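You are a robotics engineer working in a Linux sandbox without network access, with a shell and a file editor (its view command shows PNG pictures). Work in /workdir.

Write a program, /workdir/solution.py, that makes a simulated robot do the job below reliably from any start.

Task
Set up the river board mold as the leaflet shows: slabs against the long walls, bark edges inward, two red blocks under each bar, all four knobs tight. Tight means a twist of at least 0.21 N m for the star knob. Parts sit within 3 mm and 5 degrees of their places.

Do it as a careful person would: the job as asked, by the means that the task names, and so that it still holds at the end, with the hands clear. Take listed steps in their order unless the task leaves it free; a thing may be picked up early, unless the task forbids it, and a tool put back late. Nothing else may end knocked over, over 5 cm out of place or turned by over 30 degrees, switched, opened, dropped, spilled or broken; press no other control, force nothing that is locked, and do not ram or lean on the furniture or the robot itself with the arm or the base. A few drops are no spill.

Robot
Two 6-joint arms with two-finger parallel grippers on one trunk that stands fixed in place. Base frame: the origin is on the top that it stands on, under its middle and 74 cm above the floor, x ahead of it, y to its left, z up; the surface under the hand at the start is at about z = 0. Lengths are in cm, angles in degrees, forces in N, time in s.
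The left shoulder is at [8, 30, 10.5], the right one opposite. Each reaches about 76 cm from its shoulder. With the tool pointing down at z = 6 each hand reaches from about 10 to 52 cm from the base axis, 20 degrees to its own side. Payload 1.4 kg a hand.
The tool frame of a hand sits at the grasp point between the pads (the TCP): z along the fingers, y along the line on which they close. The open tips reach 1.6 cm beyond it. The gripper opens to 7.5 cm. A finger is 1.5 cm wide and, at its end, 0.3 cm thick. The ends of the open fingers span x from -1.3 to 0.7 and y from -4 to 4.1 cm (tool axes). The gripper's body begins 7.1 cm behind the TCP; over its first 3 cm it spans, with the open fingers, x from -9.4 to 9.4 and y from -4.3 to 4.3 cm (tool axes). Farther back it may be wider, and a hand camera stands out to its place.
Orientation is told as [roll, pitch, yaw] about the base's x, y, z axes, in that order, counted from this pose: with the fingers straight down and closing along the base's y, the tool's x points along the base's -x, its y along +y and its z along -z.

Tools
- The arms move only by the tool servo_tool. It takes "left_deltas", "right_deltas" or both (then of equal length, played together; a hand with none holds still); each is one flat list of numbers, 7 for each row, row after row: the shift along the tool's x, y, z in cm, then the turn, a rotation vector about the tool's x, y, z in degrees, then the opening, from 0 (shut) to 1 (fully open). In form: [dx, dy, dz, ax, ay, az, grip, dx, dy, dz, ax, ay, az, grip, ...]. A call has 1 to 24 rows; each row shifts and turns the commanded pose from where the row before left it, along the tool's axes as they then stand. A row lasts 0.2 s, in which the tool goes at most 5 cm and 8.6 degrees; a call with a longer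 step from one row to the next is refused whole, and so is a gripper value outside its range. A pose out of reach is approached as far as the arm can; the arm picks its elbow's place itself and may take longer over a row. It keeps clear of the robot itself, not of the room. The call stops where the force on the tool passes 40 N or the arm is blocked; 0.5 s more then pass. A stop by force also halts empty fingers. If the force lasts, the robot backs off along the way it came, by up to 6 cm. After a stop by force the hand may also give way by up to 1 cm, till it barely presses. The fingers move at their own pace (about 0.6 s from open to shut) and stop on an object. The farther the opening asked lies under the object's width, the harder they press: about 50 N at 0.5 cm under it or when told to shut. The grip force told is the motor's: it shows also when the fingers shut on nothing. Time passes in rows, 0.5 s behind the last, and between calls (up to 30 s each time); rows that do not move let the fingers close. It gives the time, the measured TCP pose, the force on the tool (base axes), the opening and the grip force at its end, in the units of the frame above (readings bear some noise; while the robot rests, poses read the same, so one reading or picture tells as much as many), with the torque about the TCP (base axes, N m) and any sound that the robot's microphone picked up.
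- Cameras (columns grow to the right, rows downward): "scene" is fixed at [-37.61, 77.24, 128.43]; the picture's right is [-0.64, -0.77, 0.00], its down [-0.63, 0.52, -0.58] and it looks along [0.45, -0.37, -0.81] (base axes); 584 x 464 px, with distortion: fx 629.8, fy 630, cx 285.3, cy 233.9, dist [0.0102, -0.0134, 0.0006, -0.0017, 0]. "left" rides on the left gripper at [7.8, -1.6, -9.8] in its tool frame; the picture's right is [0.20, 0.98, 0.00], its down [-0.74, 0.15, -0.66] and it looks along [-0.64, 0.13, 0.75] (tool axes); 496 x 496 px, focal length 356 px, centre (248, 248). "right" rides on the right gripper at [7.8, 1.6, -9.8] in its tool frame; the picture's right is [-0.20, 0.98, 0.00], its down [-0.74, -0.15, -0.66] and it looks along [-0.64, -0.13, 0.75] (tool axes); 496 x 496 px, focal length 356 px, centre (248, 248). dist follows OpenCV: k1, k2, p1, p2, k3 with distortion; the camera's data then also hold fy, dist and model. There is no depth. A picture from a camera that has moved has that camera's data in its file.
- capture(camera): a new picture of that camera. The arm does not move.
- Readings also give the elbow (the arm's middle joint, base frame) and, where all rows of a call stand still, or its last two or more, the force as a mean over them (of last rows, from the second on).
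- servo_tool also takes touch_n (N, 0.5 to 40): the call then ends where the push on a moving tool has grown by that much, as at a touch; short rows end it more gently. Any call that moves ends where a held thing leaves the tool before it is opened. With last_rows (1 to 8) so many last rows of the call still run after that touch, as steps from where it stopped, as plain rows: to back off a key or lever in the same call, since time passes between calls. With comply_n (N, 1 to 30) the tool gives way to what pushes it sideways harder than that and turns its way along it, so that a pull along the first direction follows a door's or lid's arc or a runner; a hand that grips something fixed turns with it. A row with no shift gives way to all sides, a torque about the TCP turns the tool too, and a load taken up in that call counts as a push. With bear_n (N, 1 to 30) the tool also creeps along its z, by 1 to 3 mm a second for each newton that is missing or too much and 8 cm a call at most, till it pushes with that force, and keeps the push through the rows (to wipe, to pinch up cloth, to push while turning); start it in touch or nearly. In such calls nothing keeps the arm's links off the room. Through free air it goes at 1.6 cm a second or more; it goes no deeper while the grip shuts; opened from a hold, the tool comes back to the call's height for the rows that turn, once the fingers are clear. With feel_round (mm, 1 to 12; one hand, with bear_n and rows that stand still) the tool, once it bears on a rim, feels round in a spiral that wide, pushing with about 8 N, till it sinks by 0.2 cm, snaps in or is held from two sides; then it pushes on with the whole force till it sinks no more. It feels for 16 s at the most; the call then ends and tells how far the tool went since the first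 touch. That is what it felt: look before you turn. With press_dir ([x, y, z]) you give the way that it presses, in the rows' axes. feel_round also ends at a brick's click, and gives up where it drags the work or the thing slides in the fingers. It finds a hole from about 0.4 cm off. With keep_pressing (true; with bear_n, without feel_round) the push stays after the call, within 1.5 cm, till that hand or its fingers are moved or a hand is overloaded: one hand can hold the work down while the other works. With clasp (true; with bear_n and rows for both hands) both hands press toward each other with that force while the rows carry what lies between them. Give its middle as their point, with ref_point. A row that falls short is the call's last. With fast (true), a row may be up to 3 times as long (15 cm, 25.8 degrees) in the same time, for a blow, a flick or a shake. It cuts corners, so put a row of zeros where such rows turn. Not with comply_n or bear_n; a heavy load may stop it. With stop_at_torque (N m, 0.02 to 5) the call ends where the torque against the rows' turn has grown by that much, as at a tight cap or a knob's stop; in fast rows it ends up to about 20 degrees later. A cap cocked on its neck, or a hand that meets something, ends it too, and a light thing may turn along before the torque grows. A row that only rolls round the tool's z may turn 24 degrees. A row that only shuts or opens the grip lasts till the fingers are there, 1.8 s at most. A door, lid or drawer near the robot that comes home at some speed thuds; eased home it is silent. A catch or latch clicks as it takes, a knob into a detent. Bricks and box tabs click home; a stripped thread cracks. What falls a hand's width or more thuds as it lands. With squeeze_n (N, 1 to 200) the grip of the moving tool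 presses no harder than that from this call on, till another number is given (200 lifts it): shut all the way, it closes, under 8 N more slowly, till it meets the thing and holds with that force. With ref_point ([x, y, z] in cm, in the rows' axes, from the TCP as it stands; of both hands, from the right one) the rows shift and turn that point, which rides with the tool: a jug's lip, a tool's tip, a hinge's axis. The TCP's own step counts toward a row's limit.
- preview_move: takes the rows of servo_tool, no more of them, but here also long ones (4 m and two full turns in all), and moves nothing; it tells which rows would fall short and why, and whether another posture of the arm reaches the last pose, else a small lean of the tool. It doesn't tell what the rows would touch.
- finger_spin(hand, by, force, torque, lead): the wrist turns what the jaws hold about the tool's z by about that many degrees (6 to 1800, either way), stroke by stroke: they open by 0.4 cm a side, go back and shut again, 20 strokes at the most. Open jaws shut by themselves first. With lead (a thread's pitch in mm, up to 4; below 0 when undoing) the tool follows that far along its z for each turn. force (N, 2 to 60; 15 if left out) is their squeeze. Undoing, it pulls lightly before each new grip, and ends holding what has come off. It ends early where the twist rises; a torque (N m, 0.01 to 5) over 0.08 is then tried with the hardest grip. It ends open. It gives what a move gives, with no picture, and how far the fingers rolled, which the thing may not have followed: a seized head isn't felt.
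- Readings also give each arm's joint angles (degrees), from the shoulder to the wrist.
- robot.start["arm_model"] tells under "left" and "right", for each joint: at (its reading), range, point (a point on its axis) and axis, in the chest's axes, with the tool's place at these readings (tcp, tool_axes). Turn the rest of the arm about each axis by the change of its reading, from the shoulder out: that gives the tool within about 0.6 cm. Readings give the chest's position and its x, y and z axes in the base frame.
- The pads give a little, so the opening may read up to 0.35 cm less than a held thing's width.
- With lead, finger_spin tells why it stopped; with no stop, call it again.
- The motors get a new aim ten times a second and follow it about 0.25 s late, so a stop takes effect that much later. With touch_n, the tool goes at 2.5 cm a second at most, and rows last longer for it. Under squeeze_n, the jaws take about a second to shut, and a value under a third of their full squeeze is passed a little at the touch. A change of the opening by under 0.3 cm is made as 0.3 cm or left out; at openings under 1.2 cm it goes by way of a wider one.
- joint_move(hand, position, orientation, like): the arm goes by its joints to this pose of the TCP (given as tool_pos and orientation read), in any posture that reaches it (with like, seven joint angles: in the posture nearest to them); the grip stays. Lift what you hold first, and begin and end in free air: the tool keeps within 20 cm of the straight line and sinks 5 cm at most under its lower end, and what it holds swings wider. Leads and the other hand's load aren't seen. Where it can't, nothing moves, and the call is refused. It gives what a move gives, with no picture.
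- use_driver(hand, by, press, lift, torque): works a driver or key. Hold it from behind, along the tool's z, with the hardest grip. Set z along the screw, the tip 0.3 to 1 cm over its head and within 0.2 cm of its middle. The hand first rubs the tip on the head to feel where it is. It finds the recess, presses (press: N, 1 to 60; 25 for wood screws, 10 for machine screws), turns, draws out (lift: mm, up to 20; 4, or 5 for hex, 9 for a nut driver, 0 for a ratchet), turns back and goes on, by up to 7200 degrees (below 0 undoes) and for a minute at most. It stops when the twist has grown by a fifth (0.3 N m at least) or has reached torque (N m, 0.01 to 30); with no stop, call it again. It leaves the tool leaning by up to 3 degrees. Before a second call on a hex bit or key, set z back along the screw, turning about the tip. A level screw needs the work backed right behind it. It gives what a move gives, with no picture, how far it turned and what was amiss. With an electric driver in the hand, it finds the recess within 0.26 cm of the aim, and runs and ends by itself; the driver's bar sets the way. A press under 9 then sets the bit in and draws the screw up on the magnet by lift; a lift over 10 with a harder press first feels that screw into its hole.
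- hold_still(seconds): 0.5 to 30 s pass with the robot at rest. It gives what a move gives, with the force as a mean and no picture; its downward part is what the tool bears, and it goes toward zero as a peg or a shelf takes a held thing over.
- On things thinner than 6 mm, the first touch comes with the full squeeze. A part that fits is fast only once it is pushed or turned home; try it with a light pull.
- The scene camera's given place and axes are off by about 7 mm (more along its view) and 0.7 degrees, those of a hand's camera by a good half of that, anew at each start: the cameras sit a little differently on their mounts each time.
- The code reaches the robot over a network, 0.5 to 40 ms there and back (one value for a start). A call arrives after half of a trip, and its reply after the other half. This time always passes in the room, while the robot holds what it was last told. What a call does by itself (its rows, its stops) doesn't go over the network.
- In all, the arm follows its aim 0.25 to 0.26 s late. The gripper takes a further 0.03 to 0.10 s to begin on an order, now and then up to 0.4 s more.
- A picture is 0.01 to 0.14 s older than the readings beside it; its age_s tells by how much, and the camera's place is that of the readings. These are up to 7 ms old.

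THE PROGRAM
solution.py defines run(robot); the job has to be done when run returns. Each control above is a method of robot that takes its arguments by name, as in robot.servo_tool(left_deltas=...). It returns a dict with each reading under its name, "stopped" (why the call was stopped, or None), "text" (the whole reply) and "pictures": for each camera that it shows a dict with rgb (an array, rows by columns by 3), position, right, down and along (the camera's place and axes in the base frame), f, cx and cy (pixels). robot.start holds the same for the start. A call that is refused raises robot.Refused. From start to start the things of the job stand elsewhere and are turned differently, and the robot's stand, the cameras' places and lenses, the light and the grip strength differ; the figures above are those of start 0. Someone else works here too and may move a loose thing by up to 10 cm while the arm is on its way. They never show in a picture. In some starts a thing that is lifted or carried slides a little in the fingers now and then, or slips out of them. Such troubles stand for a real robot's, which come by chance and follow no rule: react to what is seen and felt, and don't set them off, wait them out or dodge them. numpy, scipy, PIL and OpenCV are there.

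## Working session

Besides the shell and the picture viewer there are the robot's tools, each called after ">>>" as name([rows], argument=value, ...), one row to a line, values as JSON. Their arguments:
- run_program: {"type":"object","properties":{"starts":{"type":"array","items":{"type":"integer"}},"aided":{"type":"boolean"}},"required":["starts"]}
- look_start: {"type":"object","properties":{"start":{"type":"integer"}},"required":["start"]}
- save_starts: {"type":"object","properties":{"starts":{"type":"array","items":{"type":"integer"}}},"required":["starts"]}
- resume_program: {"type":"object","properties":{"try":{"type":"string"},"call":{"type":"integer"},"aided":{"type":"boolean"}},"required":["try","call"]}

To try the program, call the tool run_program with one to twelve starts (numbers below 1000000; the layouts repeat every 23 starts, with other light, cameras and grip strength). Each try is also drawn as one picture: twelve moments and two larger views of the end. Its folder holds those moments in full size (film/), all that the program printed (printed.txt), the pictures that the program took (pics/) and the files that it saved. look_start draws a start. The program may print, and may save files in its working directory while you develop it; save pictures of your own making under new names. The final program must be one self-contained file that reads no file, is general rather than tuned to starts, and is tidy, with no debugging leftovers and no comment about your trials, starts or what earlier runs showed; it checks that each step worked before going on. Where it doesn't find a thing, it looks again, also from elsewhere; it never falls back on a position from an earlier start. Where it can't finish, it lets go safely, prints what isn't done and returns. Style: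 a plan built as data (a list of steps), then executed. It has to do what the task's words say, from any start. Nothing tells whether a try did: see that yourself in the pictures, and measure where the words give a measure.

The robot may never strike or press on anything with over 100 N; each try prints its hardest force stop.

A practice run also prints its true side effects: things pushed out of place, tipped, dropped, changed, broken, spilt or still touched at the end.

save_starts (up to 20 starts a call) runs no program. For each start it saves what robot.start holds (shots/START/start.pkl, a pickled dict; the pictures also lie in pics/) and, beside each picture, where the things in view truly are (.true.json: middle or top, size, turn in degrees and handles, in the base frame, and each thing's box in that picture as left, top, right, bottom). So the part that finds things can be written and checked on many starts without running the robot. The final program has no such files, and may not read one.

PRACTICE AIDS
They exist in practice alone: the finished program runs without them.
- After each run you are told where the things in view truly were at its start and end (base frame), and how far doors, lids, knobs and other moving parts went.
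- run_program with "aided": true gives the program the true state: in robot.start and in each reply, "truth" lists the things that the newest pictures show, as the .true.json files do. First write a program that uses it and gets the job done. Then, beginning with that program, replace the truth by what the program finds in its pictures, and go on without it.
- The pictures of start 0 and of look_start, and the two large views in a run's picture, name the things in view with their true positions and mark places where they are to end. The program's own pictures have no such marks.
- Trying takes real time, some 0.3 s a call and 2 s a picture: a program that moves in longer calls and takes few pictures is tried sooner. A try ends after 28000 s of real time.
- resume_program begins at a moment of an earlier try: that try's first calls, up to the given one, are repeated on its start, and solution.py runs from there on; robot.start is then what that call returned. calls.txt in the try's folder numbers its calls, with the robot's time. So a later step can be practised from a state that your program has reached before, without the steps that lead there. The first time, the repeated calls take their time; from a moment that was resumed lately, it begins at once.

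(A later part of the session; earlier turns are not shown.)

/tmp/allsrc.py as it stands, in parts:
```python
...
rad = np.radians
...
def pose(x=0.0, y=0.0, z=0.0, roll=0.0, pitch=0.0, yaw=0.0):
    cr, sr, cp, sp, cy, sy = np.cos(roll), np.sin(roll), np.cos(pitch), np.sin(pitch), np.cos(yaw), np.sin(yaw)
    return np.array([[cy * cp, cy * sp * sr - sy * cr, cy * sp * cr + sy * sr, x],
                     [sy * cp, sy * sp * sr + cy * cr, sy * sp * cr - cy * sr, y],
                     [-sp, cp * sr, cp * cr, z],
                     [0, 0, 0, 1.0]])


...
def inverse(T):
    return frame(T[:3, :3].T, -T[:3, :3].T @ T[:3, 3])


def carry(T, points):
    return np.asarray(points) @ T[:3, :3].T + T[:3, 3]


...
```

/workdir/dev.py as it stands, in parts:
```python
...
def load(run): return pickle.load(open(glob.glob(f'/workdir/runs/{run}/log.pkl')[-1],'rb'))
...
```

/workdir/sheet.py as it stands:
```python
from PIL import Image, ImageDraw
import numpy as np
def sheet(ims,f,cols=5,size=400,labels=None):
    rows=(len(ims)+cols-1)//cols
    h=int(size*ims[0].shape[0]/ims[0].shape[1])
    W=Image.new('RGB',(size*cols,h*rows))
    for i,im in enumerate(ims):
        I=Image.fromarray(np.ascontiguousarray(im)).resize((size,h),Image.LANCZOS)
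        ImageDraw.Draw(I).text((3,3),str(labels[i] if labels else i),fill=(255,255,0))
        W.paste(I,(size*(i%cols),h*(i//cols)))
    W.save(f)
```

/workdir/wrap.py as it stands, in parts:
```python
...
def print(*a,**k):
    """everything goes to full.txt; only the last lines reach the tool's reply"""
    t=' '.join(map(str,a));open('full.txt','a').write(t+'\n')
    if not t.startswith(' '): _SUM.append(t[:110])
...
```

>>> run_program(starts=[92,93,94,95,96,97,98,99,101,102,103,114], aided=true)

```text
start 92: the program ran to its end; ended at 1739 s after 1057 calls; force stops 0; side effects: none; picture: runs/045_start92/film.png
truly, at the start (base frame, cm): mold base middle [34.3, 31.3, 3.8], turned -9.0 degrees; long white wall middle [40.1, 49.8, 1.5], turned -1.0 degrees; yellow end wall middle [12.4, 55.2, 1.5], turned -136.0 degrees; clamp bar middle [40.6, 63.4, 0.5], turned -98.0 degrees; long white wall middle [38.4, 56.7, 1.5], turned 0.0 degrees; yellow end wall middle [41.0, 72.5, 1.5], turned -83.0 degrees; clamp bar middle [37.0, -4.3, 0.5], turned 91.0 degrees; dark walnut slab middle [42.8, 12.7, 0.9], turned -178.0 degrees; pale maple slab middle [34.6, 2.2, 0.9], turned -179.0 degrees; red block middle [11.8, 1.2, 0.6], turned -50.0 degrees; red block middle [19.7, -2.1, 0.6], turned 27.0 degrees; red block middle [37.9, -14.1, 0.6], turned -108.0 degrees; red block middle [49.2, -5.6, 0.6], turned -107.0 degrees; star knob middle [24.9, 76.4, 1.0], turned 14.0 degrees; star knob middle [25.9, 71.1, 1.0], turned 168.0 degrees; star knob middle [24.4, -15.7, 1.0], turned -61.0 degrees
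truly, at the end (base frame, cm): mold base middle [34.4, 31.2, 3.8], turned -9.0 degrees; long white wall middle [35.5, 38.2, 3.7], turned -9.0 degrees; yellow end wall middle [45.8, 29.5, 3.7], turned 172.0 degrees; clamp bar middle [40.3, 30.3, 5.7], turned -9.0 degrees; long white wall middle [33.4, 24.2, 3.7], turned 171.0 degrees; yellow end wall middle [23.0, 33.1, 3.7], turned -8.0 degrees; clamp bar middle [28.5, 32.1, 5.7], turned 171.0 degrees; dark walnut slab middle [34.9, 34.8, 3.1], turned -9.0 degrees; pale maple slab middle [33.8, 27.6, 3.1], turned 171.0 degrees; red block middle [27.9, 28.3, 4.6], turned 91.0 degrees; red block middle [39.8, 26.5, 4.6], turned 108.0 degrees; red block middle [29.1, 35.9, 4.6], turned -28.0 degrees; red block middle [40.9, 34.0, 4.6], turned -27.0 degrees; star knob middle [27.4, 25.2, 7.1], turned -97.0 degrees; star knob middle [29.5, 39.0, 7.1], turned 178.0 degrees; star knob middle [39.2, 23.4, 7.1], turned -28.0 degrees
survey 17 [-0.18  0.05  0.26  0.19 -1.47  7.79] | Trouble with the block: the block is off its place | The mold is set up. | calls 1058 pics 160 real 3305 robot 3130

start 93: the program ran to its end; ended at 1699 s after 1022 calls; force stops 0; side effects: none; picture: runs/045_start93/film.png
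truly, at the start (base frame, cm): mold base middle [31.7, 29.6, 3.8], turned -86.0 degrees; long white wall middle [31.4, 50.7, 1.5], turned -1.0 degrees; yellow end wall middle [32.6, 72.9, 1.5], turned -81.0 degrees; clamp bar middle [35.3, 61.8, 0.5], turned -86.0 degrees; long white wall middle [37.7, 56.3, 1.5], turned 5.0 degrees; yellow end wall middle [39.5, 66.8, 1.5], turned -82.0 degrees; clamp bar middle [37.7, -3.7, 0.5], turned -88.0 degrees; dark walnut slab middle [31.9, 9.4, 0.9], turned -180.0 degrees; pale maple slab middle [35.0, 2.6, 0.9], turned 180.0 degrees; red block middle [20.9, -6.3, 0.6], turned 102.0 degrees; red block middle [28.5, -14.6, 0.6], turned -113.0 degrees; red block middle [49.5, 3.7, 0.6], turned 85.0 degrees; red block middle [43.2, -15.1, 0.6], turned -48.0 degrees; star knob middle [23.0, 72.8, 1.0], turned -83.0 degrees; star knob middle [40.4, 80.3, 1.0], turned 66.0 degrees; star knob middle [11.8, -17.8, 1.0], turned -79.0 degrees
truly, at the end (base frame, cm): mold base middle [31.7, 29.6, 3.8], turned -86.0 degrees; long white wall middle [38.8, 30.1, 3.7], turned -86.0 degrees; yellow end wall middle [32.7, 18.1, 3.7], turned -86.0 degrees; clamp bar middle [31.3, 35.6, 5.7], turned -86.0 degrees; long white wall middle [24.7, 29.1, 3.7], turned 94.0 degrees; yellow end wall middle [30.9, 41.2, 3.7], turned -86.0 degrees; clamp bar middle [32.1, 23.6, 5.7], turned -86.0 degrees; dark walnut slab middle [35.4, 29.9, 3.1], turned -86.0 degrees; pale maple slab middle [28.1, 29.5, 3.1], turned 94.0 degrees; red block middle [28.2, 23.3, 4.6], turned 105.0 degrees; red block middle [27.4, 35.3, 4.6], turned -140.0 degrees; red block middle [36.1, 24.0, 4.6], turned 89.0 degrees; red block middle [35.1, 35.9, 4.6],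 turned -44.0 degrees; star knob middle [39.1, 24.2, 7.1], turned 129.0 degrees; star knob middle [38.3, 36.1, 7.1], turned -28.0 degrees; star knob middle [25.2, 23.1, 7.1], turned 55.0 degrees
survey 17 [-0.57 -0.38 -0.04  0.17 -1.15 -0.5 ] | SLID maple slab [-0.01 -0.03 -1.41 -0.02  0.02  0.03] | Trouble with the maple slab: the left arm was stopped: stopped in row 1 (left hand): the held thing left the t | The mold is set up. | calls 1023 pics 148 real 3098 robot 2936

start 94: the program ran to its end; ended at 1646 s after 979 calls; force stops 0; side effects: none; picture: runs/045_start94/film.png
truly, at the start (base frame, cm): mold base middle [28.5, 32.9, 3.8], turned 1.0 degrees; long white wall middle [32.1, 49.8, 1.5], turned 10.0 degrees; yellow end wall middle [21.3, 74.2, 1.5], turned 74.0 degrees; clamp bar middle [28.6, 63.6, 0.5], turned -96.0 degrees; long white wall middle [38.9, 57.5, 1.5], turned -3.0 degrees; yellow end wall middle [40.6, 68.5, 1.5], turned -88.0 degrees; clamp bar middle [40.1, -4.6, 0.5], turned -99.0 degrees; dark walnut slab middle [35.4, 16.1, 0.9], turned -176.0 degrees; pale maple slab middle [23.4, 3.2, 0.9], turned 2.0 degrees; red block middle [21.5, -5.3, 0.6], turned -102.0 degrees; red block middle [14.1, -8.4, 0.6], turned 38.0 degrees; red block middle [40.5, -13.0, 0.6], turned -112.0 degrees; red block middle [44.9, -11.3, 0.6], turned 176.0 degrees; star knob middle [24.5, 81.7, 1.0], turned 168.0 degrees; star knob middle [31.3, 77.2, 1.0], turned 39.0 degrees; star knob middle [19.8, -15.7, 1.0], turned 147.0 degrees
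truly, at the end (base frame, cm): mold base middle [28.5, 32.9, 3.8], turned 2.0 degrees; long white wall middle [28.3, 40.0, 3.7], turned 2.0 degrees; yellow end wall middle [40.0, 33.3, 3.7], turned 1.0 degrees; clamp bar middle [34.5, 33.1, 5.7], turned 1.0 degrees; long white wall middle [28.7, 25.9, 3.7], turned -178.0 degrees; yellow end wall middle [17.0, 32.8, 3.7], turned 2.0 degrees; clamp bar middle [22.5, 32.7, 5.7], turned 1.0 degrees; dark walnut slab middle [28.7, 29.3, 3.1], turned -178.0 degrees; pale maple slab middle [28.5, 36.6, 3.1], turned 2.0 degrees; red block middle [22.6, 28.8, 4.6], turned -20.0 degrees; red block middle [34.6, 29.1, 4.6], turned -92.0 degrees; star knob middle [22.7, 25.8, 7.1], turned -179.0 degrees; star knob middle [34.3, 40.1, 7.1], turned 93.0 degrees; star knob middle [22.3, 39.8, 7.1], turned -129.0 degrees; star knob middle [34.7, 26.1, 7.1], turned -43.0 degrees; yellow paint jar middle [28.0, -32.0, 5.1], turned -112.0 degrees
survey 17 [-0.59  0.41  0.55  1.5  -0.22 -1.69] | The mold is set up. | calls 980 pics 139 real 3096 robot 2943

start 95: the program ran to its end; ended at 1659 s after 982 calls; force stops 0; side effects: none; picture: runs/045_start95/film.png
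truly, at the start (base frame, cm): mold base middle [29.0, 34.6, 3.8], turned -175.0 degrees; long white wall middle [33.6, 50.4, 1.5], turned 2.0 degrees; yellow end wall middle [16.6, 65.8, 1.5], turned 84.0 degrees; clamp bar middle [39.3, 63.1, 0.5], turned -96.0 degrees; long white wall middle [30.3, 56.4, 1.5], turned 1.0 degrees; yellow end wall middle [36.9, 69.3, 1.5], turned -99.0 degrees; clamp bar middle [38.4, -2.7, 0.5], turned -88.0 degrees; dark walnut slab middle [42.7, 11.3, 0.9], turned -1.0 degrees; pale maple slab middle [38.5, 3.1, 0.9], turned -177.0 degrees; red block middle [18.5, -6.9, 0.6], turned 156.0 degrees; red block middle [15.0, 0.2, 0.6], turned 121.0 degrees; red block middle [38.2, -13.4, 0.6], turned -56.0 degrees; red block middle [44.7, -15.0, 0.6], turned -164.0 degrees; star knob middle [8.2, 74.3, 1.0], turned 150.0 degrees; star knob middle [21.2, 74.4, 1.0], turned 62.0 degrees; star knob middle [6.4, -8.8, 1.0], turned 159.0 degrees
truly, at the end (base frame, cm): mold base middle [29.0, 34.6, 3.8], turned -175.0 degrees; long white wall middle [28.4, 41.7, 3.7], turned 5.0 degrees; yellow end wall middle [40.6, 35.6, 3.7], turned 6.0 degrees; clamp bar middle [35.0, 35.3, 5.7], turned 5.0 degrees; long white wall middle [29.7, 27.6, 3.7], turned -175.0 degrees; yellow end wall middle [17.5, 33.7, 3.7], turned 6.0 degrees; clamp bar middle [23.1, 34.0, 5.7], turned 5.0 degrees; dark walnut slab middle [28.5, 38.3, 3.1], turned 5.0 degrees; pale maple slab middle [29.3, 31.0, 3.1], turned -175.0 degrees; red block middle [22.8, 37.8, 4.6], turned 70.0 degrees; red block middle [34.7, 39.1, 4.6], turned -50.0 degrees; star knob middle [23.7, 27.1, 7.1], turned -173.0 degrees; star knob middle [35.6, 28.2, 7.1], turned -43.0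 degrees; star knob middle [22.4, 41.1, 7.1], turned -130.0 degrees; star knob middle [34.3, 42.2, 7.1], turned -133.0 degrees; yellow paint jar middle [28.0, -32.0, 5.1], turned -112.0 degrees
survey 17 [-0.63  0.16  0.24  1.57 -1.42 -0.76] | The mold is set up. | calls 983 pics 144 real 3220 robot 3068

start 96: the program ran to its end; ended at 1794 s after 1096 calls; force stops 0; side effects: none; picture: runs/045_start96/film.png
truly, at the start (base frame, cm): mold base middle [32.5, 30.9, 3.8], turned -94.0 degrees; long white wall middle [38.0, 51.0, 1.5], turned -3.0 degrees; yellow end wall middle [12.0, 60.8, 1.5], turned -165.0 degrees; clamp bar middle [32.3, 61.7, 0.5], turned -91.0 degrees; long white wall middle [36.0, 56.7, 1.5], turned -3.0 degrees; yellow end wall middle [45.5, 74.4, 1.5], turned 156.0 degrees; clamp bar middle [39.1, -4.3, 0.5], turned -88.0 degrees; dark walnut slab middle [38.3, 10.7, 0.9], turned 179.0 degrees; pale maple slab middle [44.3, 2.9, 0.9], turned -3.0 degrees; red block middle [25.9, -1.6, 0.6], turned -117.0 degrees; red block middle [26.8, -13.9, 0.6], turned -79.0 degrees; red block middle [32.1, -13.0, 0.6], turned -64.0 degrees; red block middle [42.7, -11.7, 0.6], turned -31.0 degrees; star knob middle [32.1, 78.7, 1.0], turned -167.0 degrees; star knob middle [26.2, 82.9, 1.0], turned -138.0 degrees; star knob middle [19.4, -20.9, 1.0], turned 154.0 degrees
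truly, at the end (base frame, cm): mold base middle [32.5, 30.9, 3.8], turned -94.0 degrees; long white wall middle [39.6, 30.3, 3.7], turned -94.0 degrees; yellow end wall middle [33.5, 42.3, 3.7], turned 86.0 degrees; clamp bar middle [32.1, 24.9, 5.7], turned -94.0 degrees; long white wall middle [25.5, 31.4, 3.7], turned 86.0 degrees; yellow end wall middle [31.7, 19.3, 3.7], turned 86.0 degrees; clamp bar middle [33.0, 36.9, 5.7], turned -94.0 degrees; dark walnut slab middle [36.2, 30.7, 3.1], turned -94.0 degrees; pale maple slab middle [28.9, 31.3, 3.1], turned 86.0 degrees; red block middle [29.2, 37.1, 4.6], turned -62.0 degrees; red block middle [37.0, 36.6, 4.6], turned -32.0 degrees; star knob middle [39.0, 24.4, 7.1], turned -101.0 degrees; star knob middle [26.0, 37.4, 7.1], turned -77.0 degrees; star knob middle [25.1, 25.5, 7.1], turned -171.0 degrees; star knob middle [39.9, 36.4, 7.1], turned -98.0 degrees; yellow paint jar middle [28.0, -32.0, 5.1], turned -112.0 degrees
survey 17 [ 0.15 -0.21  0.7   3.65  2.5   0.28] | SLID end wall [ 0.05  0.07 -1.86 -0.   -0.2  -0.01] | Trouble with the block: the block is off its place | The mold is set up. | calls 1097 pics 157 real 3318 robot 3153

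start 97: the program ran to its end; ended at 1657 s after 980 calls; force stops 0; side effects: none; picture: runs/045_start97/film.png
truly, at the start (base frame, cm): mold base middle [33.3, 30.9, 3.8], turned -88.0 degrees; long white wall middle [22.1, 49.8, 1.5], turned 3.0 degrees; yellow end wall middle [24.3, 69.4, 1.5], turned -85.0 degrees; clamp bar middle [32.1, 64.1, 0.5], turned -81.0 degrees; long white wall middle [33.9, 57.1, 1.5], turned -5.0 degrees; yellow end wall middle [43.7, 78.0, 1.5], turned 10.0 degrees; clamp bar middle [39.7, -6.4, 0.5], turned -90.0 degrees; dark walnut slab middle [33.1, 8.9, 0.9], turned -173.0 degrees; pale maple slab middle [29.1, 1.0, 0.9], turned -176.0 degrees; red block middle [14.0, -10.6, 0.6], turned -78.0 degrees; red block middle [28.7, -13.1, 0.6], turned 52.0 degrees; red block middle [33.3, -15.5, 0.6], turned 13.0 degrees; red block middle [39.8, -19.2, 0.6], turned -4.0 degrees; star knob middle [23.4, 81.5, 1.0], turned 48.0 degrees; star knob middle [30.8, 75.5, 1.0], turned 0.0 degrees; star knob middle [7.6, -10.9, 1.0], turned -120.0 degrees
truly, at the end (base frame, cm): mold base middle [33.3, 30.9, 3.8], turned -88.0 degrees; long white wall middle [40.4, 31.3, 3.7], turned -88.0 degrees; yellow end wall middle [33.8, 19.4, 3.7], turned -88.0 degrees; clamp bar middle [33.1, 36.9, 5.7], turned -88.0 degrees; long white wall middle [26.2, 30.6, 3.7], turned 92.0 degrees; yellow end wall middle [32.8, 42.5, 3.7], turned -87.0 degrees; clamp bar middle [33.6, 24.9, 5.7], turned -88.0 degrees; dark walnut slab middle [37.0, 31.1, 3.1], turned -88.0 degrees; pale maple slab middle [29.7, 30.8, 3.1], turned 92.0 degrees; red block middle [29.7, 24.8, 4.6], turned -76.0 degrees; red block middle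 [29.1, 36.8, 4.6], turned -169.0 degrees; red block middle [37.6, 25.1, 4.6], turned -2.0 degrees; star knob middle [40.5, 25.2, 7.1], turned 80.0 degrees; star knob middle [26.5, 24.7, 7.1], turned 15.0 degrees; star knob middle [40.1, 37.2, 7.1], turned -20.0 degrees; star knob middle [26.1, 36.7, 7.1], turned -143.0 degrees
survey 17 [ 0.04 -0.31  0.04  1.    2.2   2.21] | The mold is set up. | calls 981 pics 141 real 3097 robot 2928

start 98: the program ran to its end; ended at 1817 s after 1066 calls; force stops 0; side effects: none; picture: runs/045_start98/film.png
truly, at the start (base frame, cm): mold base middle [28.8, 30.8, 3.8], turned 179.0 degrees; long white wall middle [36.5, 51.0, 1.5], turned -1.0 degrees; yellow end wall middle [17.5, 64.9, 1.5], turned -67.0 degrees; clamp bar middle [36.9, 63.0, 0.5], turned 79.0 degrees; long white wall middle [35.0, 56.5, 1.5], turned 0.0 degrees; yellow end wall middle [43.5, 73.6, 1.5], turned -84.0 degrees; clamp bar middle [35.0, -5.4, 0.5], turned -90.0 degrees; dark walnut slab middle [31.5, 11.4, 0.9], turned 169.0 degrees; pale maple slab middle [38.6, 2.5, 0.9], turned 174.0 degrees; red block middle [10.4, -11.2, 0.6], turned 24.0 degrees; red block middle [33.0, -14.6, 0.6], turned -88.0 degrees; red block middle [23.6, -0.8, 0.6], turned -168.0 degrees; red block middle [52.5, -5.3, 0.6], turned -71.0 degrees; star knob middle [27.3, 80.7, 1.0], turned 170.0 degrees; star knob middle [32.4, 69.4, 1.0], turned 162.0 degrees; star knob middle [20.4, -9.2, 1.0], turned -7.0 degrees
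truly, at the end (base frame, cm): mold base middle [28.8, 30.9, 3.8], turned 179.0 degrees; long white wall middle [28.9, 37.9, 3.7], turned -1.0 degrees; yellow end wall middle [40.3, 30.8, 3.7], turned -1.0 degrees; clamp bar middle [22.8, 30.9, 5.7], turned -1.0 degrees; long white wall middle [28.8, 23.8, 3.7], turned 179.0 degrees; yellow end wall middle [17.3, 30.8, 3.7], turned 0.0 degrees; clamp bar middle [34.8, 30.7, 5.7], turned -1.0 degrees; dark walnut slab middle [28.7, 27.2, 3.1], turned 179.0 degrees; pale maple slab middle [28.9, 34.5, 3.1], turned -1.0 degrees; red block middle [22.9, 34.7, 4.6], turned -36.0 degrees; star knob middle [22.9, 37.9, 7.1], turned -139.0 degrees; star knob middle [22.7, 23.9, 7.1], turned 52.0 degrees; star knob middle [34.7, 23.8, 7.1], turned 128.0 degrees; yellow paint jar middle [28.0, -32.0, 5.1], turned -112.0 degrees; leaflet middle [62.8, 34.3, 13.3], turned -86.0 degrees; green paint jar middle [43.0, -30.0, 5.1], turned -96.0 degrees
survey 17 [-0.45 -0.04  0.34  1.02  1.7  -0.93] | The mold is set up. | calls 1067 pics 161 real 3503 robot 3347

start 99: the program ran to its end; ended at 1713 s after 1027 calls; force stops 0; side effects: none; picture: runs/045_start99/film.png
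truly, at the start (base frame, cm): mold base middle [31.4, 33.5, 3.8], turned -15.0 degrees; long white wall middle [32.8, 51.6, 1.5], turned 3.0 degrees; yellow end wall middle [28.3, 69.9, 1.5], turned -91.0 degrees; clamp bar middle [33.1, 62.6, 0.5], turned -89.0 degrees; long white wall middle [33.2, 56.8, 1.5], turned 0.0 degrees; yellow end wall middle [42.9, 73.7, 1.5], turned -111.0 degrees; clamp bar middle [35.0, -4.6, 0.5], turned -92.0 degrees; dark walnut slab middle [38.2, 12.3, 0.9], turned 158.0 degrees; pale maple slab middle [43.5, 1.5, 0.9], turned -5.0 degrees; red block middle [28.2, 1.6, 0.6], turned 49.0 degrees; red block middle [30.3, -15.4, 0.6], turned -51.0 degrees; red block middle [36.9, -10.0, 0.6], turned -77.0 degrees; red block middle [37.9, -15.7, 0.6], turned -33.0 degrees; star knob middle [28.0, 74.7, 1.0], turned -27.0 degrees; star knob middle [18.6, 74.5, 1.0], turned -156.0 degrees; star knob middle [11.1, -11.1, 1.0], turned -162.0 degrees
truly, at the end (base frame, cm): mold base middle [31.4, 33.5, 3.8], turned -15.0 degrees; long white wall middle [33.3, 40.3, 3.7], turned -15.0 degrees; yellow end wall middle [42.6, 30.4, 3.7], turned -15.0 degrees; clamp bar middle [37.2, 31.9, 5.7], turned -15.0 degrees; long white wall middle [29.6, 26.7, 3.7], turned 165.0 degrees; yellow end wall middle [20.3, 36.4, 3.7], turned 165.0 degrees; clamp bar middle [25.7, 35.0, 5.7], turned -15.0 degrees; dark walnut slab middle [30.5, 30.0, 3.1], turned 165.0 degrees; pale maple slab middle [32.4, 37.0, 3.1], turned -15.0 degrees; red block middle [36.3, 28.3, 4.6], turned -61.0 degrees; red block middle [38.3, 35.8, 4.6], turned 41.0 degrees; star knob middle [35.4, 25.2, 7.1], turned 10.0 degrees; star knob middle [27.5, 41.8, 7.1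], turned 104.0 degrees; star knob middle [39.0, 38.7, 7.1], turned -78.0 degrees; star knob middle [23.8, 28.3, 7.1], turned 135.0 degrees; yellow paint jar middle [28.0, -32.0, 5.1], turned -112.0 degrees
survey 17 [ 1.34 -0.22 -0.23 -1.78  2.21  2.43] | Trouble with the maple slab: the left arm was stopped: stopped in row 6 (left hand): the held thing left the t | The mold is set up. | calls 1028 pics 150 real 3176 robot 3022

start 101: the program ran to its end; ended at 1731 s after 1062 calls; force stops 0; side effects: none; picture: runs/045_start101/film.png
truly, at the start (base frame, cm): mold base middle [28.4, 28.2, 3.8], turned 179.0 degrees; long white wall middle [39.8, 44.5, 1.5], turned -4.0 degrees; yellow end wall middle [27.8, 73.0, 1.5], turned 52.0 degrees; clamp bar middle [22.8, 61.0, 0.5], turned -90.0 degrees; long white wall middle [32.3, 52.7, 1.5], turned -3.0 degrees; yellow end wall middle [41.0, 68.6, 1.5], turned -24.0 degrees; clamp bar middle [33.2, -3.5, 0.5], turned -87.0 degrees; dark walnut slab middle [35.1, 12.4, 0.9], turned 175.0 degrees; pale maple slab middle [31.6, 2.7, 0.9], turned 177.0 degrees; red block middle [16.6, -7.2, 0.6], turned 161.0 degrees; red block middle [35.6, -11.3, 0.6], turned -80.0 degrees; red block middle [45.9, -0.8, 0.6], turned 118.0 degrees; red block middle [43.9, -17.4, 0.6], turned 62.0 degrees; star knob middle [11.3, 74.2, 1.0], turned -29.0 degrees; star knob middle [20.2, 83.9, 1.0], turned 135.0 degrees; star knob middle [31.2, -18.2, 1.0], turned -102.0 degrees
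truly, at the end (base frame, cm): mold base middle [28.4, 28.2, 3.8], turned 179.0 degrees; long white wall middle [28.3, 21.1, 3.7], turned 179.0 degrees; yellow end wall middle [39.9, 28.0, 3.7], turned -1.0 degrees; clamp bar middle [34.4, 28.1, 5.7], turned -1.0 degrees; long white wall middle [28.5, 35.3, 3.7], turned -1.0 degrees; yellow end wall middle [16.8, 28.3, 3.7], turned 179.0 degrees; clamp bar middle [22.4, 28.2, 5.7], turned 179.0 degrees; dark walnut slab middle [28.2, 24.6, 3.1], turned 179.0 degrees; pale maple slab middle [28.4, 31.9, 3.1], turned -1.0 degrees; red block middle [22.4, 24.4, 4.6], turned -111.0 degrees; red block middle [22.3, 32.1, 4.6], turned 128.0 degrees; red block middle [34.2, 24.3, 4.6], turned -32.0 degrees; red block middle [34.3, 32.0, 4.6], turned -28.0 degrees; star knob middle [34.3, 21.2, 7.1], turned 10.0 degrees; star knob middle [34.4, 35.2, 7.1], turned -29.0 degrees; star knob middle [22.3, 21.3, 7.1], turned 51.0 degrees
survey 17 [-0.25 -0.28 -0.01  0.19 -1.95 -0.91] | Trouble with the block: the block is off its place | The mold is set up. | calls 1063 pics 152 real 3299 robot 3169

start 102: the program ran to its end; ended at 1761 s after 1067 calls; force stops 0; side effects: none; picture: runs/045_start102/film.png
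truly, at the start (base frame, cm): mold base middle [32.5, 29.2, 3.8], turned -162.0 degrees; long white wall middle [33.3, 50.1, 1.5], turned 0.0 degrees; yellow end wall middle [12.6, 65.8, 1.5], turned -36.0 degrees; clamp bar middle [32.4, 63.5, 0.5], turned -89.0 degrees; long white wall middle [32.1, 57.3, 1.5], turned 4.0 degrees; yellow end wall middle [37.0, 71.8, 1.5], turned -63.0 degrees; clamp bar middle [43.3, -3.5, 0.5], turned -91.0 degrees; dark walnut slab middle [36.5, 9.2, 0.9], turned 180.0 degrees; pale maple slab middle [35.1, 2.5, 0.9], turned -179.0 degrees; red block middle [19.5, -1.0, 0.6], turned 142.0 degrees; red block middle [25.6, -6.6, 0.6], turned -114.0 degrees; red block middle [37.4, -11.5, 0.6], turned 102.0 degrees; red block middle [47.1, -9.9, 0.6], turned -108.0 degrees; star knob middle [21.3, 73.2, 1.0], turned -96.0 degrees; star knob middle [14.4, 77.7, 1.0], turned 118.0 degrees; star knob middle [22.5, -17.2, 1.0], turned 156.0 degrees
truly, at the end (base frame, cm): mold base middle [32.5, 29.2, 3.8], turned -162.0 degrees; long white wall middle [30.4, 35.9, 3.7], turned 18.0 degrees; yellow end wall middle [43.5, 32.8, 3.7], turned -162.0 degrees; clamp bar middle [26.9, 27.3, 5.7], turned -162.0 degrees; long white wall middle [34.8, 22.5, 3.7], turned -162.0 degrees; yellow end wall middle [21.6, 25.6, 3.7], turned -162.0 degrees; clamp bar middle [38.3, 31.0, 5.7], turned -162.0 degrees; dark walnut slab middle [33.5, 25.7, 3.1], turned -162.0 degrees; pale maple slab middle [31.5, 32.7, 3.1], turned 18.0 degrees; red block middle [37.2, 34.7, 4.6], turned 70.0 degrees; red block middle [25.7, 31.0, 4.6], turned 174.0 degrees; red block middle [28.1, 23.6, 4.6], turned -30.0 degrees; star knob middle [36.1, 37.7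, 7.1], turned -127.0 degrees; star knob middle [40.4, 24.4, 7.1], turned 22.0 degrees; star knob middle [24.7, 34.0, 7.1], turned 29.0 degrees; star knob middle [29.0, 20.7, 7.1], turned 2.0 degrees
survey 17 [ 0.33 -0.11  0.14  2.09  0.32  0.34] | The mold is set up. | calls 1068 pics 149 real 3376 robot 3234

start 103: the program ran to its end; ended at 1687 s after 1014 calls; force stops 0; side effects: none; picture: runs/045_start103/film.png
truly, at the start (base frame, cm): mold base middle [32.5, 29.3, 3.8], turned -92.0 degrees; long white wall middle [19.7, 50.7, 1.5], turned 174.0 degrees; yellow end wall middle [4.1, 69.4, 1.5], turned -72.0 degrees; clamp bar middle [33.2, 64.6, 0.5], turned -90.0 degrees; long white wall middle [23.4, 56.7, 1.5], turned -2.0 degrees; yellow end wall middle [37.8, 77.0, 1.5], turned -134.0 degrees; clamp bar middle [30.8, -4.0, 0.5], turned -84.0 degrees; dark walnut slab middle [30.0, 9.8, 0.9], turned -180.0 degrees; pale maple slab middle [29.5, 3.4, 0.9], turned 178.0 degrees; red block middle [18.6, -3.5, 0.6], turned -92.0 degrees; red block middle [24.0, -11.1, 0.6], turned 123.0 degrees; red block middle [36.5, -18.7, 0.6], turned 76.0 degrees; red block middle [45.7, -6.9, 0.6], turned -37.0 degrees; star knob middle [16.8, 75.5, 1.0], turned -165.0 degrees; star knob middle [28.8, 78.3, 1.0], turned 178.0 degrees; star knob middle [8.6, -6.0, 1.0], turned 55.0 degrees
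truly, at the end (base frame, cm): mold base middle [32.5, 29.3, 3.8], turned -92.0 degrees; long white wall middle [25.5, 29.5, 3.7], turned 88.0 degrees; yellow end wall middle [32.7, 40.9, 3.7], turned -91.0 degrees; clamp bar middle [32.7, 35.3, 5.7], turned -92.0 degrees; long white wall middle [39.6, 29.1, 3.7], turned -92.0 degrees; yellow end wall middle [32.3, 17.8, 3.7], turned -91.0 degrees; clamp bar middle [32.4, 23.3, 5.7], turned -92.0 degrees; dark walnut slab middle [36.2, 29.1, 3.1], turned -92.0 degrees; pale maple slab middle [28.9, 29.4, 3.1], turned 88.0 degrees; red block middle [28.5, 23.4, 4.6], turned -93.0 degrees; red block middle [28.9, 35.4, 4.6], turned 122.0 degrees; red block middle [36.3, 23.1, 4.6], turned 75.0 degrees; red block middle [36.8, 35.2, 4.6], turned -98.0 degrees; star knob middle [39.3, 23.1, 7.1], turned 70.0 degrees; star knob middle [39.7, 35.1, 7.1], turned 140.0 degrees; star knob middle [25.3, 23.5, 7.1], turned -75.0 degrees
survey 17 [-0.68 -0.21  0.43  2.8   1.75  0.8 ] | Trouble with the block: the block is off its place | SLID knob [-0.06 -0.08 -0.72 -0.01 -0.01  0.06] | The mold is set up. | calls 1015 pics 148 real 3198 robot 3039

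start 114: the program ran to its end; ended at 1756 s after 1033 calls; force stops 0; side effects: none; picture: runs/045_start114/film.png
truly, at the start (base frame, cm): mold base middle [34.2, 25.4, 3.8], turned 2.0 degrees; long white wall middle [29.7, 46.3, 1.5], turned 25.0 degrees; yellow end wall middle [8.6, 69.0, 1.5], turned 177.0 degrees; clamp bar middle [34.0, 64.4, 0.5], turned -89.0 degrees; long white wall middle [25.6, 57.1, 1.5], turned -1.0 degrees; yellow end wall middle [38.4, 77.6, 1.5], turned 175.0 degrees; clamp bar middle [32.3, -8.4, 0.5], turned 73.0 degrees; dark walnut slab middle [33.5, 9.9, 0.9], turned -178.0 degrees; pale maple slab middle [42.3, 1.2, 0.9], turned 168.0 degrees; red block middle [21.6, -1.4, 0.6], turned -96.0 degrees; red block middle [20.1, -6.0, 0.6], turned 122.0 degrees; red block middle [37.3, -19.7, 0.6], turned -162.0 degrees; red block middle [30.7, -19.7, 0.6], turned 116.0 degrees; star knob middle [24.5, 72.5, 1.0], turned 114.0 degrees; star knob middle [30.4, 74.4, 1.0], turned -102.0 degrees; star knob middle [19.9, -19.6, 1.0], turned -30.0 degrees
truly, at the end (base frame, cm): mold base middle [34.2, 25.4, 3.8], turned 2.0 degrees; long white wall middle [33.9, 32.5, 3.7], turned 2.0 degrees; yellow end wall middle [45.8, 25.7, 3.7], turned -178.0 degrees; clamp bar middle [28.2, 25.1, 5.7], turned 2.0 degrees; long white wall middle [34.5, 18.3, 3.7], turned -178.0 degrees; yellow end wall middle [22.7, 25.0, 3.7], turned 2.0 degrees; clamp bar middle [40.2, 25.7, 5.7], turned -178.0 degrees; dark walnut slab middle [34.2, 21.7, 3.1], turned -178.0 degrees; pale maple slab middle [34.2, 29.0, 3.1], turned 2.0 degrees; star knob middle [28.5, 18.1, 7.1], turned 125.0 degrees; star knob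 middle [40.4, 18.6, 7.1], turned 131.0 degrees; star knob middle [27.9, 32.1, 7.1], turned 30.0 degrees; star knob middle [39.9, 32.6, 7.1], turned -34.0 degrees; yellow paint jar middle [28.0, -32.0, 5.1], turned -112.0 degrees; green paint jar middle [43.0, -30.0, 5.1], turned -96.0 degrees; leaflet middle [67.4, 34.9, 13.3], turned -86.0 degrees
survey 17 [ 0.07 -0.26 -0.21 -0.42  0.62  1.26] | The mold is set up. | calls 1034 pics 147 real 3250 robot 3086
```

```bash
cd /workdir; python3 t50.py '045_*' 2>&1 | tail -14; cat t22.py | head -30
```

```text
045_start101 block 1.7 1.7 2.1 0.8 | slab 1.2 1.3 | wall 0.2 1.6 | wall 1.1 1.1 | bar 0.1 1.1
045_start102 block 1.6 1.0 1.5 1.6 | slab 1.1 1.1 | wall 1.4 1.5 | wall 0.3 1.9 | bar 0.8 1.5
045_start103 block 1.4 2.4 0.6 1.2 | slab 0.1 1.5 | wall 1.4 1.0 | wall 0.2 1.0 | bar 0.4 0.6
045_start114 block 0.9 0.6 1.7 1.5 | slab 1.8 1.5 | wall 0.9 2.2 | wall 1.1 1.1 | bar 0.5 0.5
045_start92 block 0.4 0.8 1.0 1.3 | slab 0.6 0.7 | wall 1.4 0.8 | wall 1.1 0.9 | bar 0.4 0.4
045_start93 block 0.6 0.2 0.8 0.9 | slab 1.8 1.1 | wall 1.7 1.0 | wall 0.5 1.3 | bar 0.7 0.7
045_start94 block 0.6 1.5 1.4 0.6 | slab 0.6 1.7 | wall 3.4 0.4 | wall 0.7 1.3 | bar 0.3 0.3
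045_start95 block 1.1 2.1 1.8 1.9 | slab 1.9 0.5 | wall 1.8 2.1 | wall 1.5 0.4 | bar 1.3 0.8
045_start96 block 1.9 2.0 0.2 0.9 | slab 1.5 1.2 | wall 2.2 1.3 | wall 0.2 1.7 | bar 0.9 0.2
045_start97 block 0.9 0.7 0.7 1.4 | slab 0.6 1.1 | wall 1.1 0.1 | wall 1.1 1.4 | bar 0.6 0.4
045_start98 block 1.5 1.4 1.7 1.7 | slab 0.7 1.2 | wall 0.0 2.0 | wall 0.4 1.2 | bar 1.5 0.5
045_start99 block 0.5 1.7 2.3 1.6 | slab 0.7 0.5 | wall 1.7 1.2 | wall 0.9 0.6 | bar 1.3 0.2
from dev import *
import zlib
def offline(run,n):
    g=dict(globals());g['RESUME']=None;src=open('wrap.py').read();exec(src[src.index('_BASE=[0]'):src.index('if RESUME:')].replace('_pk','pickle'),g)
    return g['restore'](None,open(glob.glob(f'/workdir/runs/{run}/state_{n}.pkl')[-1],'rb').read())
if __name__=='__main__':
    S=offline('015_start3',237);W=S.world;P=S.planner;part=W.parts[4];print(part.kind,numbers(W.place(part)),numbers(W.place(W.base)))
    print(len(P.takes(part)))
    for seat in PLAN[2].seats:
        for g in grasps(part,0):
            T=W.place(W.base)@seat@g;_,q,room=S.left.reckon(T)
            print(P.seat_ease(part,g,seat)[0],np.degrees(q),P.hand_clearance(S.left,T,3.67+.6,part))
```

```bash
cd /workdir && cat > t85.py <<'E'
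"""true errors, with the mold's frame taken from the knobs"""
from dev import *
def things(r):
    T=r.get('truth') if isinstance(r,dict) else None
    return (T['things'] if isinstance(T,dict) else T) or []
SE={'red block':[(x,y) for x in(-6,6) for y in(-3.9,3.9)],'slab':[(0,-3.6),(0,3.6)],'yellow end wall':[(-11.5,0),(11.5,0)],'long white wall':[(0,-7),(0,7)],'clamp bar':[(-6,0),(6,0)],'knob':[(x,y) for x in(-6,6) for y in(-7,7)]}
def errs(run):
    L=load(run);fr=[things(l[2]) for l in L if things(l[2])]
    if not fr: return
    out={}
    b=[t for F in fr for t in F if t['name']=='mold base'][-1]
    B=pose(*b['centre'][:2],0,yaw=rad(b['yaw']))
    def last(k,s):
        e=None
        for F in fr[-120:]:
            for t in F:
                if k in t['name'] and t['centre'][2]>2.5:
                    d=carry(inverse(B),t['centre'])[:2]-s
                    if np.linalg.norm(d)<1.5: e=d
        return e
    K=[(s,last('knob',s)) for s in SE['knob']];K=[(s,e) for s,e in K if e is not None]+[((0,0),np.zeros(2))]
    if len(K)<3: return
    A=np.vstack([[[1,0,-s[1]],[0,1,s[0]]] for s,e in K]);c=np.linalg.lstsq(A,np.concatenate([e for s,e in K]),rcond=None)[0]
    B=B@pose(c[0],c[1],yaw=c[2])
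    for k,SS in SE.items(): out[k]=[(s,last(k,s)) for s in SS]
    return B,out
ALL={}
for r in sys.argv[1:]:
    for f in sorted(glob.glob(f'runs/{r}')):
        o=errs(f[5:])
        if not o: continue
        B,o=o
        print(f[5:],' | '.join(k.split()[-1]+' '+' '.join('?' if e is None else '%.1f'%(10*np.linalg.norm(e)) for s,e in v) for k,v in o.items() if k!='knob'))
        for k,v in o.items(): ALL.setdefault(k,[]).extend([(*(10*e),*(10*e*np.where(np.array(s)<0,-1,1)),*(10*B[:2,:2]@e)) for s,e in v if e is not None])
for k,v in ALL.items():
    v=np.array(v);print(k,len(v),'mean',v.mean(0),'sd',v.std(0),'max',np.sort(np.linalg.norm(v[:,:2],axis=1))[-6:])
E
python3 t85.py '034_*' '035_*' '045_*'
```

```text
034_start58 block 1.0 1.0 1.0 1.4 | slab 0.0 2.2 | wall 0.0 1.0 | wall 1.0 1.0 | bar 1.0 1.0
034_start59 block 0.5 1.4 1.3 0.2 | slab 1.3 1.1 | wall 1.2 1.6 | wall 1.4 0.8 | bar 1.2 1.3
034_start60 block 2.1 0.9 1.8 0.9 | slab 0.5 0.7 | wall 0.4 0.2 | wall 0.7 0.9 | bar 1.1 0.8
034_start61 block 0.3 2.5 0.7 4.2 | slab 0.2 3.2 | wall 0.7 0.9 | wall 0.5 1.6 | bar 0.9 0.7
034_start62 block 1.9 1.4 0.5 1.9 | slab 1.0 3.6 | wall 1.0 2.4 | wall 1.7 1.3 | bar 1.0 1.1
034_start63 block 2.9 1.2 1.2 2.2 | slab 2.1 1.3 | wall 1.5 1.6 | wall 1.1 0.5 | bar 0.3 0.3
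034_start64 block 0.5 0.7 1.5 1.3 | slab 2.2 0.5 | wall 0.8 2.1 | wall 0.8 1.1 | bar 0.5 1.1
034_start65 block 0.7 2.0 0.9 1.9 | slab 1.4 1.3 | wall 0.7 1.3 | wall 0.8 1.3 | bar 1.2 0.3
034_start66 block 0.4 1.3 0.1 0.9 | slab 1.2 0.5 | wall 1.2 2.0 | wall 0.8 0.5 | bar 0.8 1.2
034_start67 block 0.5 1.6 1.2 1.5 | slab 1.8 0.8 | wall 1.0 2.1 | wall 0.5 0.9 | bar 0.8 0.5
034_start68 block 1.1 1.1 2.2 2.7 | slab 0.8 2.6 | wall 0.7 1.8 | wall 0.7 0.5 | bar 0.1 1.1
034_start77 block 1.0 1.4 1.9 0.4 | slab 2.1 0.3 | wall 1.2 2.0 | wall 1.2 1.3 | bar 1.1 1.2
035_start100 block 1.3 1.5 1.1 1.0 | slab 0.4 1.1 | wall 1.1 1.4 | wall 1.1 1.1 | bar 1.0 0.6
035_start69 block 1.2 1.3 0.4 1.6 | slab 0.7 0.6 | wall 0.6 1.5 | wall 1.0 0.1 | bar 1.6 0.9
035_start70 block 1.6 0.9 0.8 1.0 | slab 0.3 1.2 | wall 1.3 1.4 | wall 0.5 1.1 | bar 0.5 0.9
035_start71 block 1.0 1.3 0.0 1.1 | slab 1.1 1.2 | wall 0.8 1.2 | wall 1.2 0.7 | bar 1.2 1.0
035_start72 block 0.6 1.3 0.9 0.1 | slab 0.9 0.6 | wall 0.5 0.4 | wall 1.3 0.8 | bar 1.3 0.4
035_start73 block 0.5 1.2 1.4 0.9 | slab 1.5 0.5 | wall 2.3 0.9 | wall 1.6 0.2 | bar 0.8 1.1
035_start74 block 1.0 1.1 1.5 0.3 | slab 0.9 1.9 | wall 0.3 1.1 | wall 0.1 1.1 | bar 1.1 1.1
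035_start75 block 1.7 1.8 1.7 1.0 | slab 1.2 1.1 | wall 0.9 0.5 | wall 1.5 1.0 | bar 0.4 0.9
035_start76 block 1.6 0.9 1.0 0.2 | slab 0.3 0.4 | wall 1.0 0.7 | wall 1.0 0.4 | bar 0.4 0.5
035_start78 block 0.4 0.6 1.0 0.6 | slab 1.1 0.6 | wall 1.1 0.8 | wall 1.0 1.0 | bar 0.1 1.0
035_start79 block 0.5 0.7 0.3 1.5 | slab 0.8 1.0 | wall 1.7 1.3 | wall 1.4 0.7 | bar 0.7 1.0
035_start80 block 1.4 ? 0.8 0.9 | slab 0.9 1.4 | wall 1.8 0.5 | wall 1.0 1.0 | bar 0.8 0.2
045_start101 block 1.5 1.5 1.5 0.5 | slab 0.6 1.6 | wall 1.3 1.0 | wall 0.8 1.4 | bar 0.9 1.0
045_start102 block 1.6 0.6 1.0 0.8 | slab 1.0 1.6 | wall 0.7 0.6 | wall 0.5 1.2 | bar 0.7 0.9
045_start103 block 1.2 2.2 0.8 ? | slab 0.1 1.4 | wall 1.8 1.5 | wall 0.1 1.0 | bar 0.2 0.8
045_start114 block 0.5 0.3 1.3 1.0 | slab 1.4 1.7 | wall 1.1 1.8 | wall 0.8 1.5 | bar 0.2 1.0
045_start92 block 0.7 0.9 1.1 1.5 | slab 0.5 0.4 | wall 1.6 0.7 | wall 1.2 1.0 | bar 0.6 0.1
045_start93 block 0.3 0.7 0.8 1.0 | slab 1.3 1.0 | wall 1.0 1.7 | wall 0.4 1.1 | bar 0.2 0.6
045_start94 block 0.8 1.3 1.0 0.1 | slab 1.2 1.2 | wall 1.7 0.5 | wall 0.5 0.6 | bar 0.8 0.1
045_start95 block 0.8 2.2 2.1 1.3 | slab 2.1 0.6 | wall 1.5 1.2 | wall 1.0 0.8 | bar 1.3 1.1
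045_start96 block 1.5 1.4 0.5 0.8 | slab 1.1 1.2 | wall 1.3 1.6 | wall 0.6 1.3 | bar 0.3 0.6
045_start97 block 0.9 0.3 0.9 1.9 | slab 0.1 1.1 | wall 1.2 1.1 | wall 1.4 1.6 | bar 0.4 1.0
045_start98 block 1.0 1.8 1.4 1.8 | slab 0.7 0.9 | wall 0.7 1.9 | wall 0.5 1.0 | bar 0.9 0.3
045_start99 block 0.1 1.4 1.6 1.2 | slab 0.3 0.5 | wall 0.9 1.3 | wall 0.4 0.7 | bar 0.9 0.4
red block 142 mean [ 0.11 -0.08  0.01 -0.05  0.04 -0.03] sd [0.85 0.97 0.85 0.98 0.99 0.84] max [2.21 2.24 2.5  2.71 2.94 4.2 ]
slab 72 mean [0.21 0.07 0.21 0.46 0.12 0.14] sd [1.12 0.56 1.12 0.34 1.05 0.7 ] max [2.12 2.18 2.24 2.56 3.17 3.62]
yellow end wall 72 mean [ 0.05  0.18  0.38  0.18  0.33 -0.08] sd [0.66 1.08 0.54 1.08 0.82 0.93] max [2.02 2.03 2.09 2.13 2.28 2.4 ]
long white wall 72 mean [0.11 0.05 0.11 0.71 0.13 0.04] sd [0.6  0.78 0.6  0.34 0.7  0.68] max [1.47 1.49 1.55 1.58 1.58 1.71]
clamp bar 72 mean [ 0.08  0.09 -0.03  0.09  0.27 -0.14] sd [0.51 0.67 0.52 0.67 0.53 0.6 ] max [1.24 1.24 1.29 1.32 1.32 1.62]
knob 114 mean [-0.01  0.   -0.01 -0.02  0.01  0.  ] sd [0.36 0.24 0.36 0.24 0.27 0.34] max [0.67 0.75 1.13 1.34 1.48 2.09]
```

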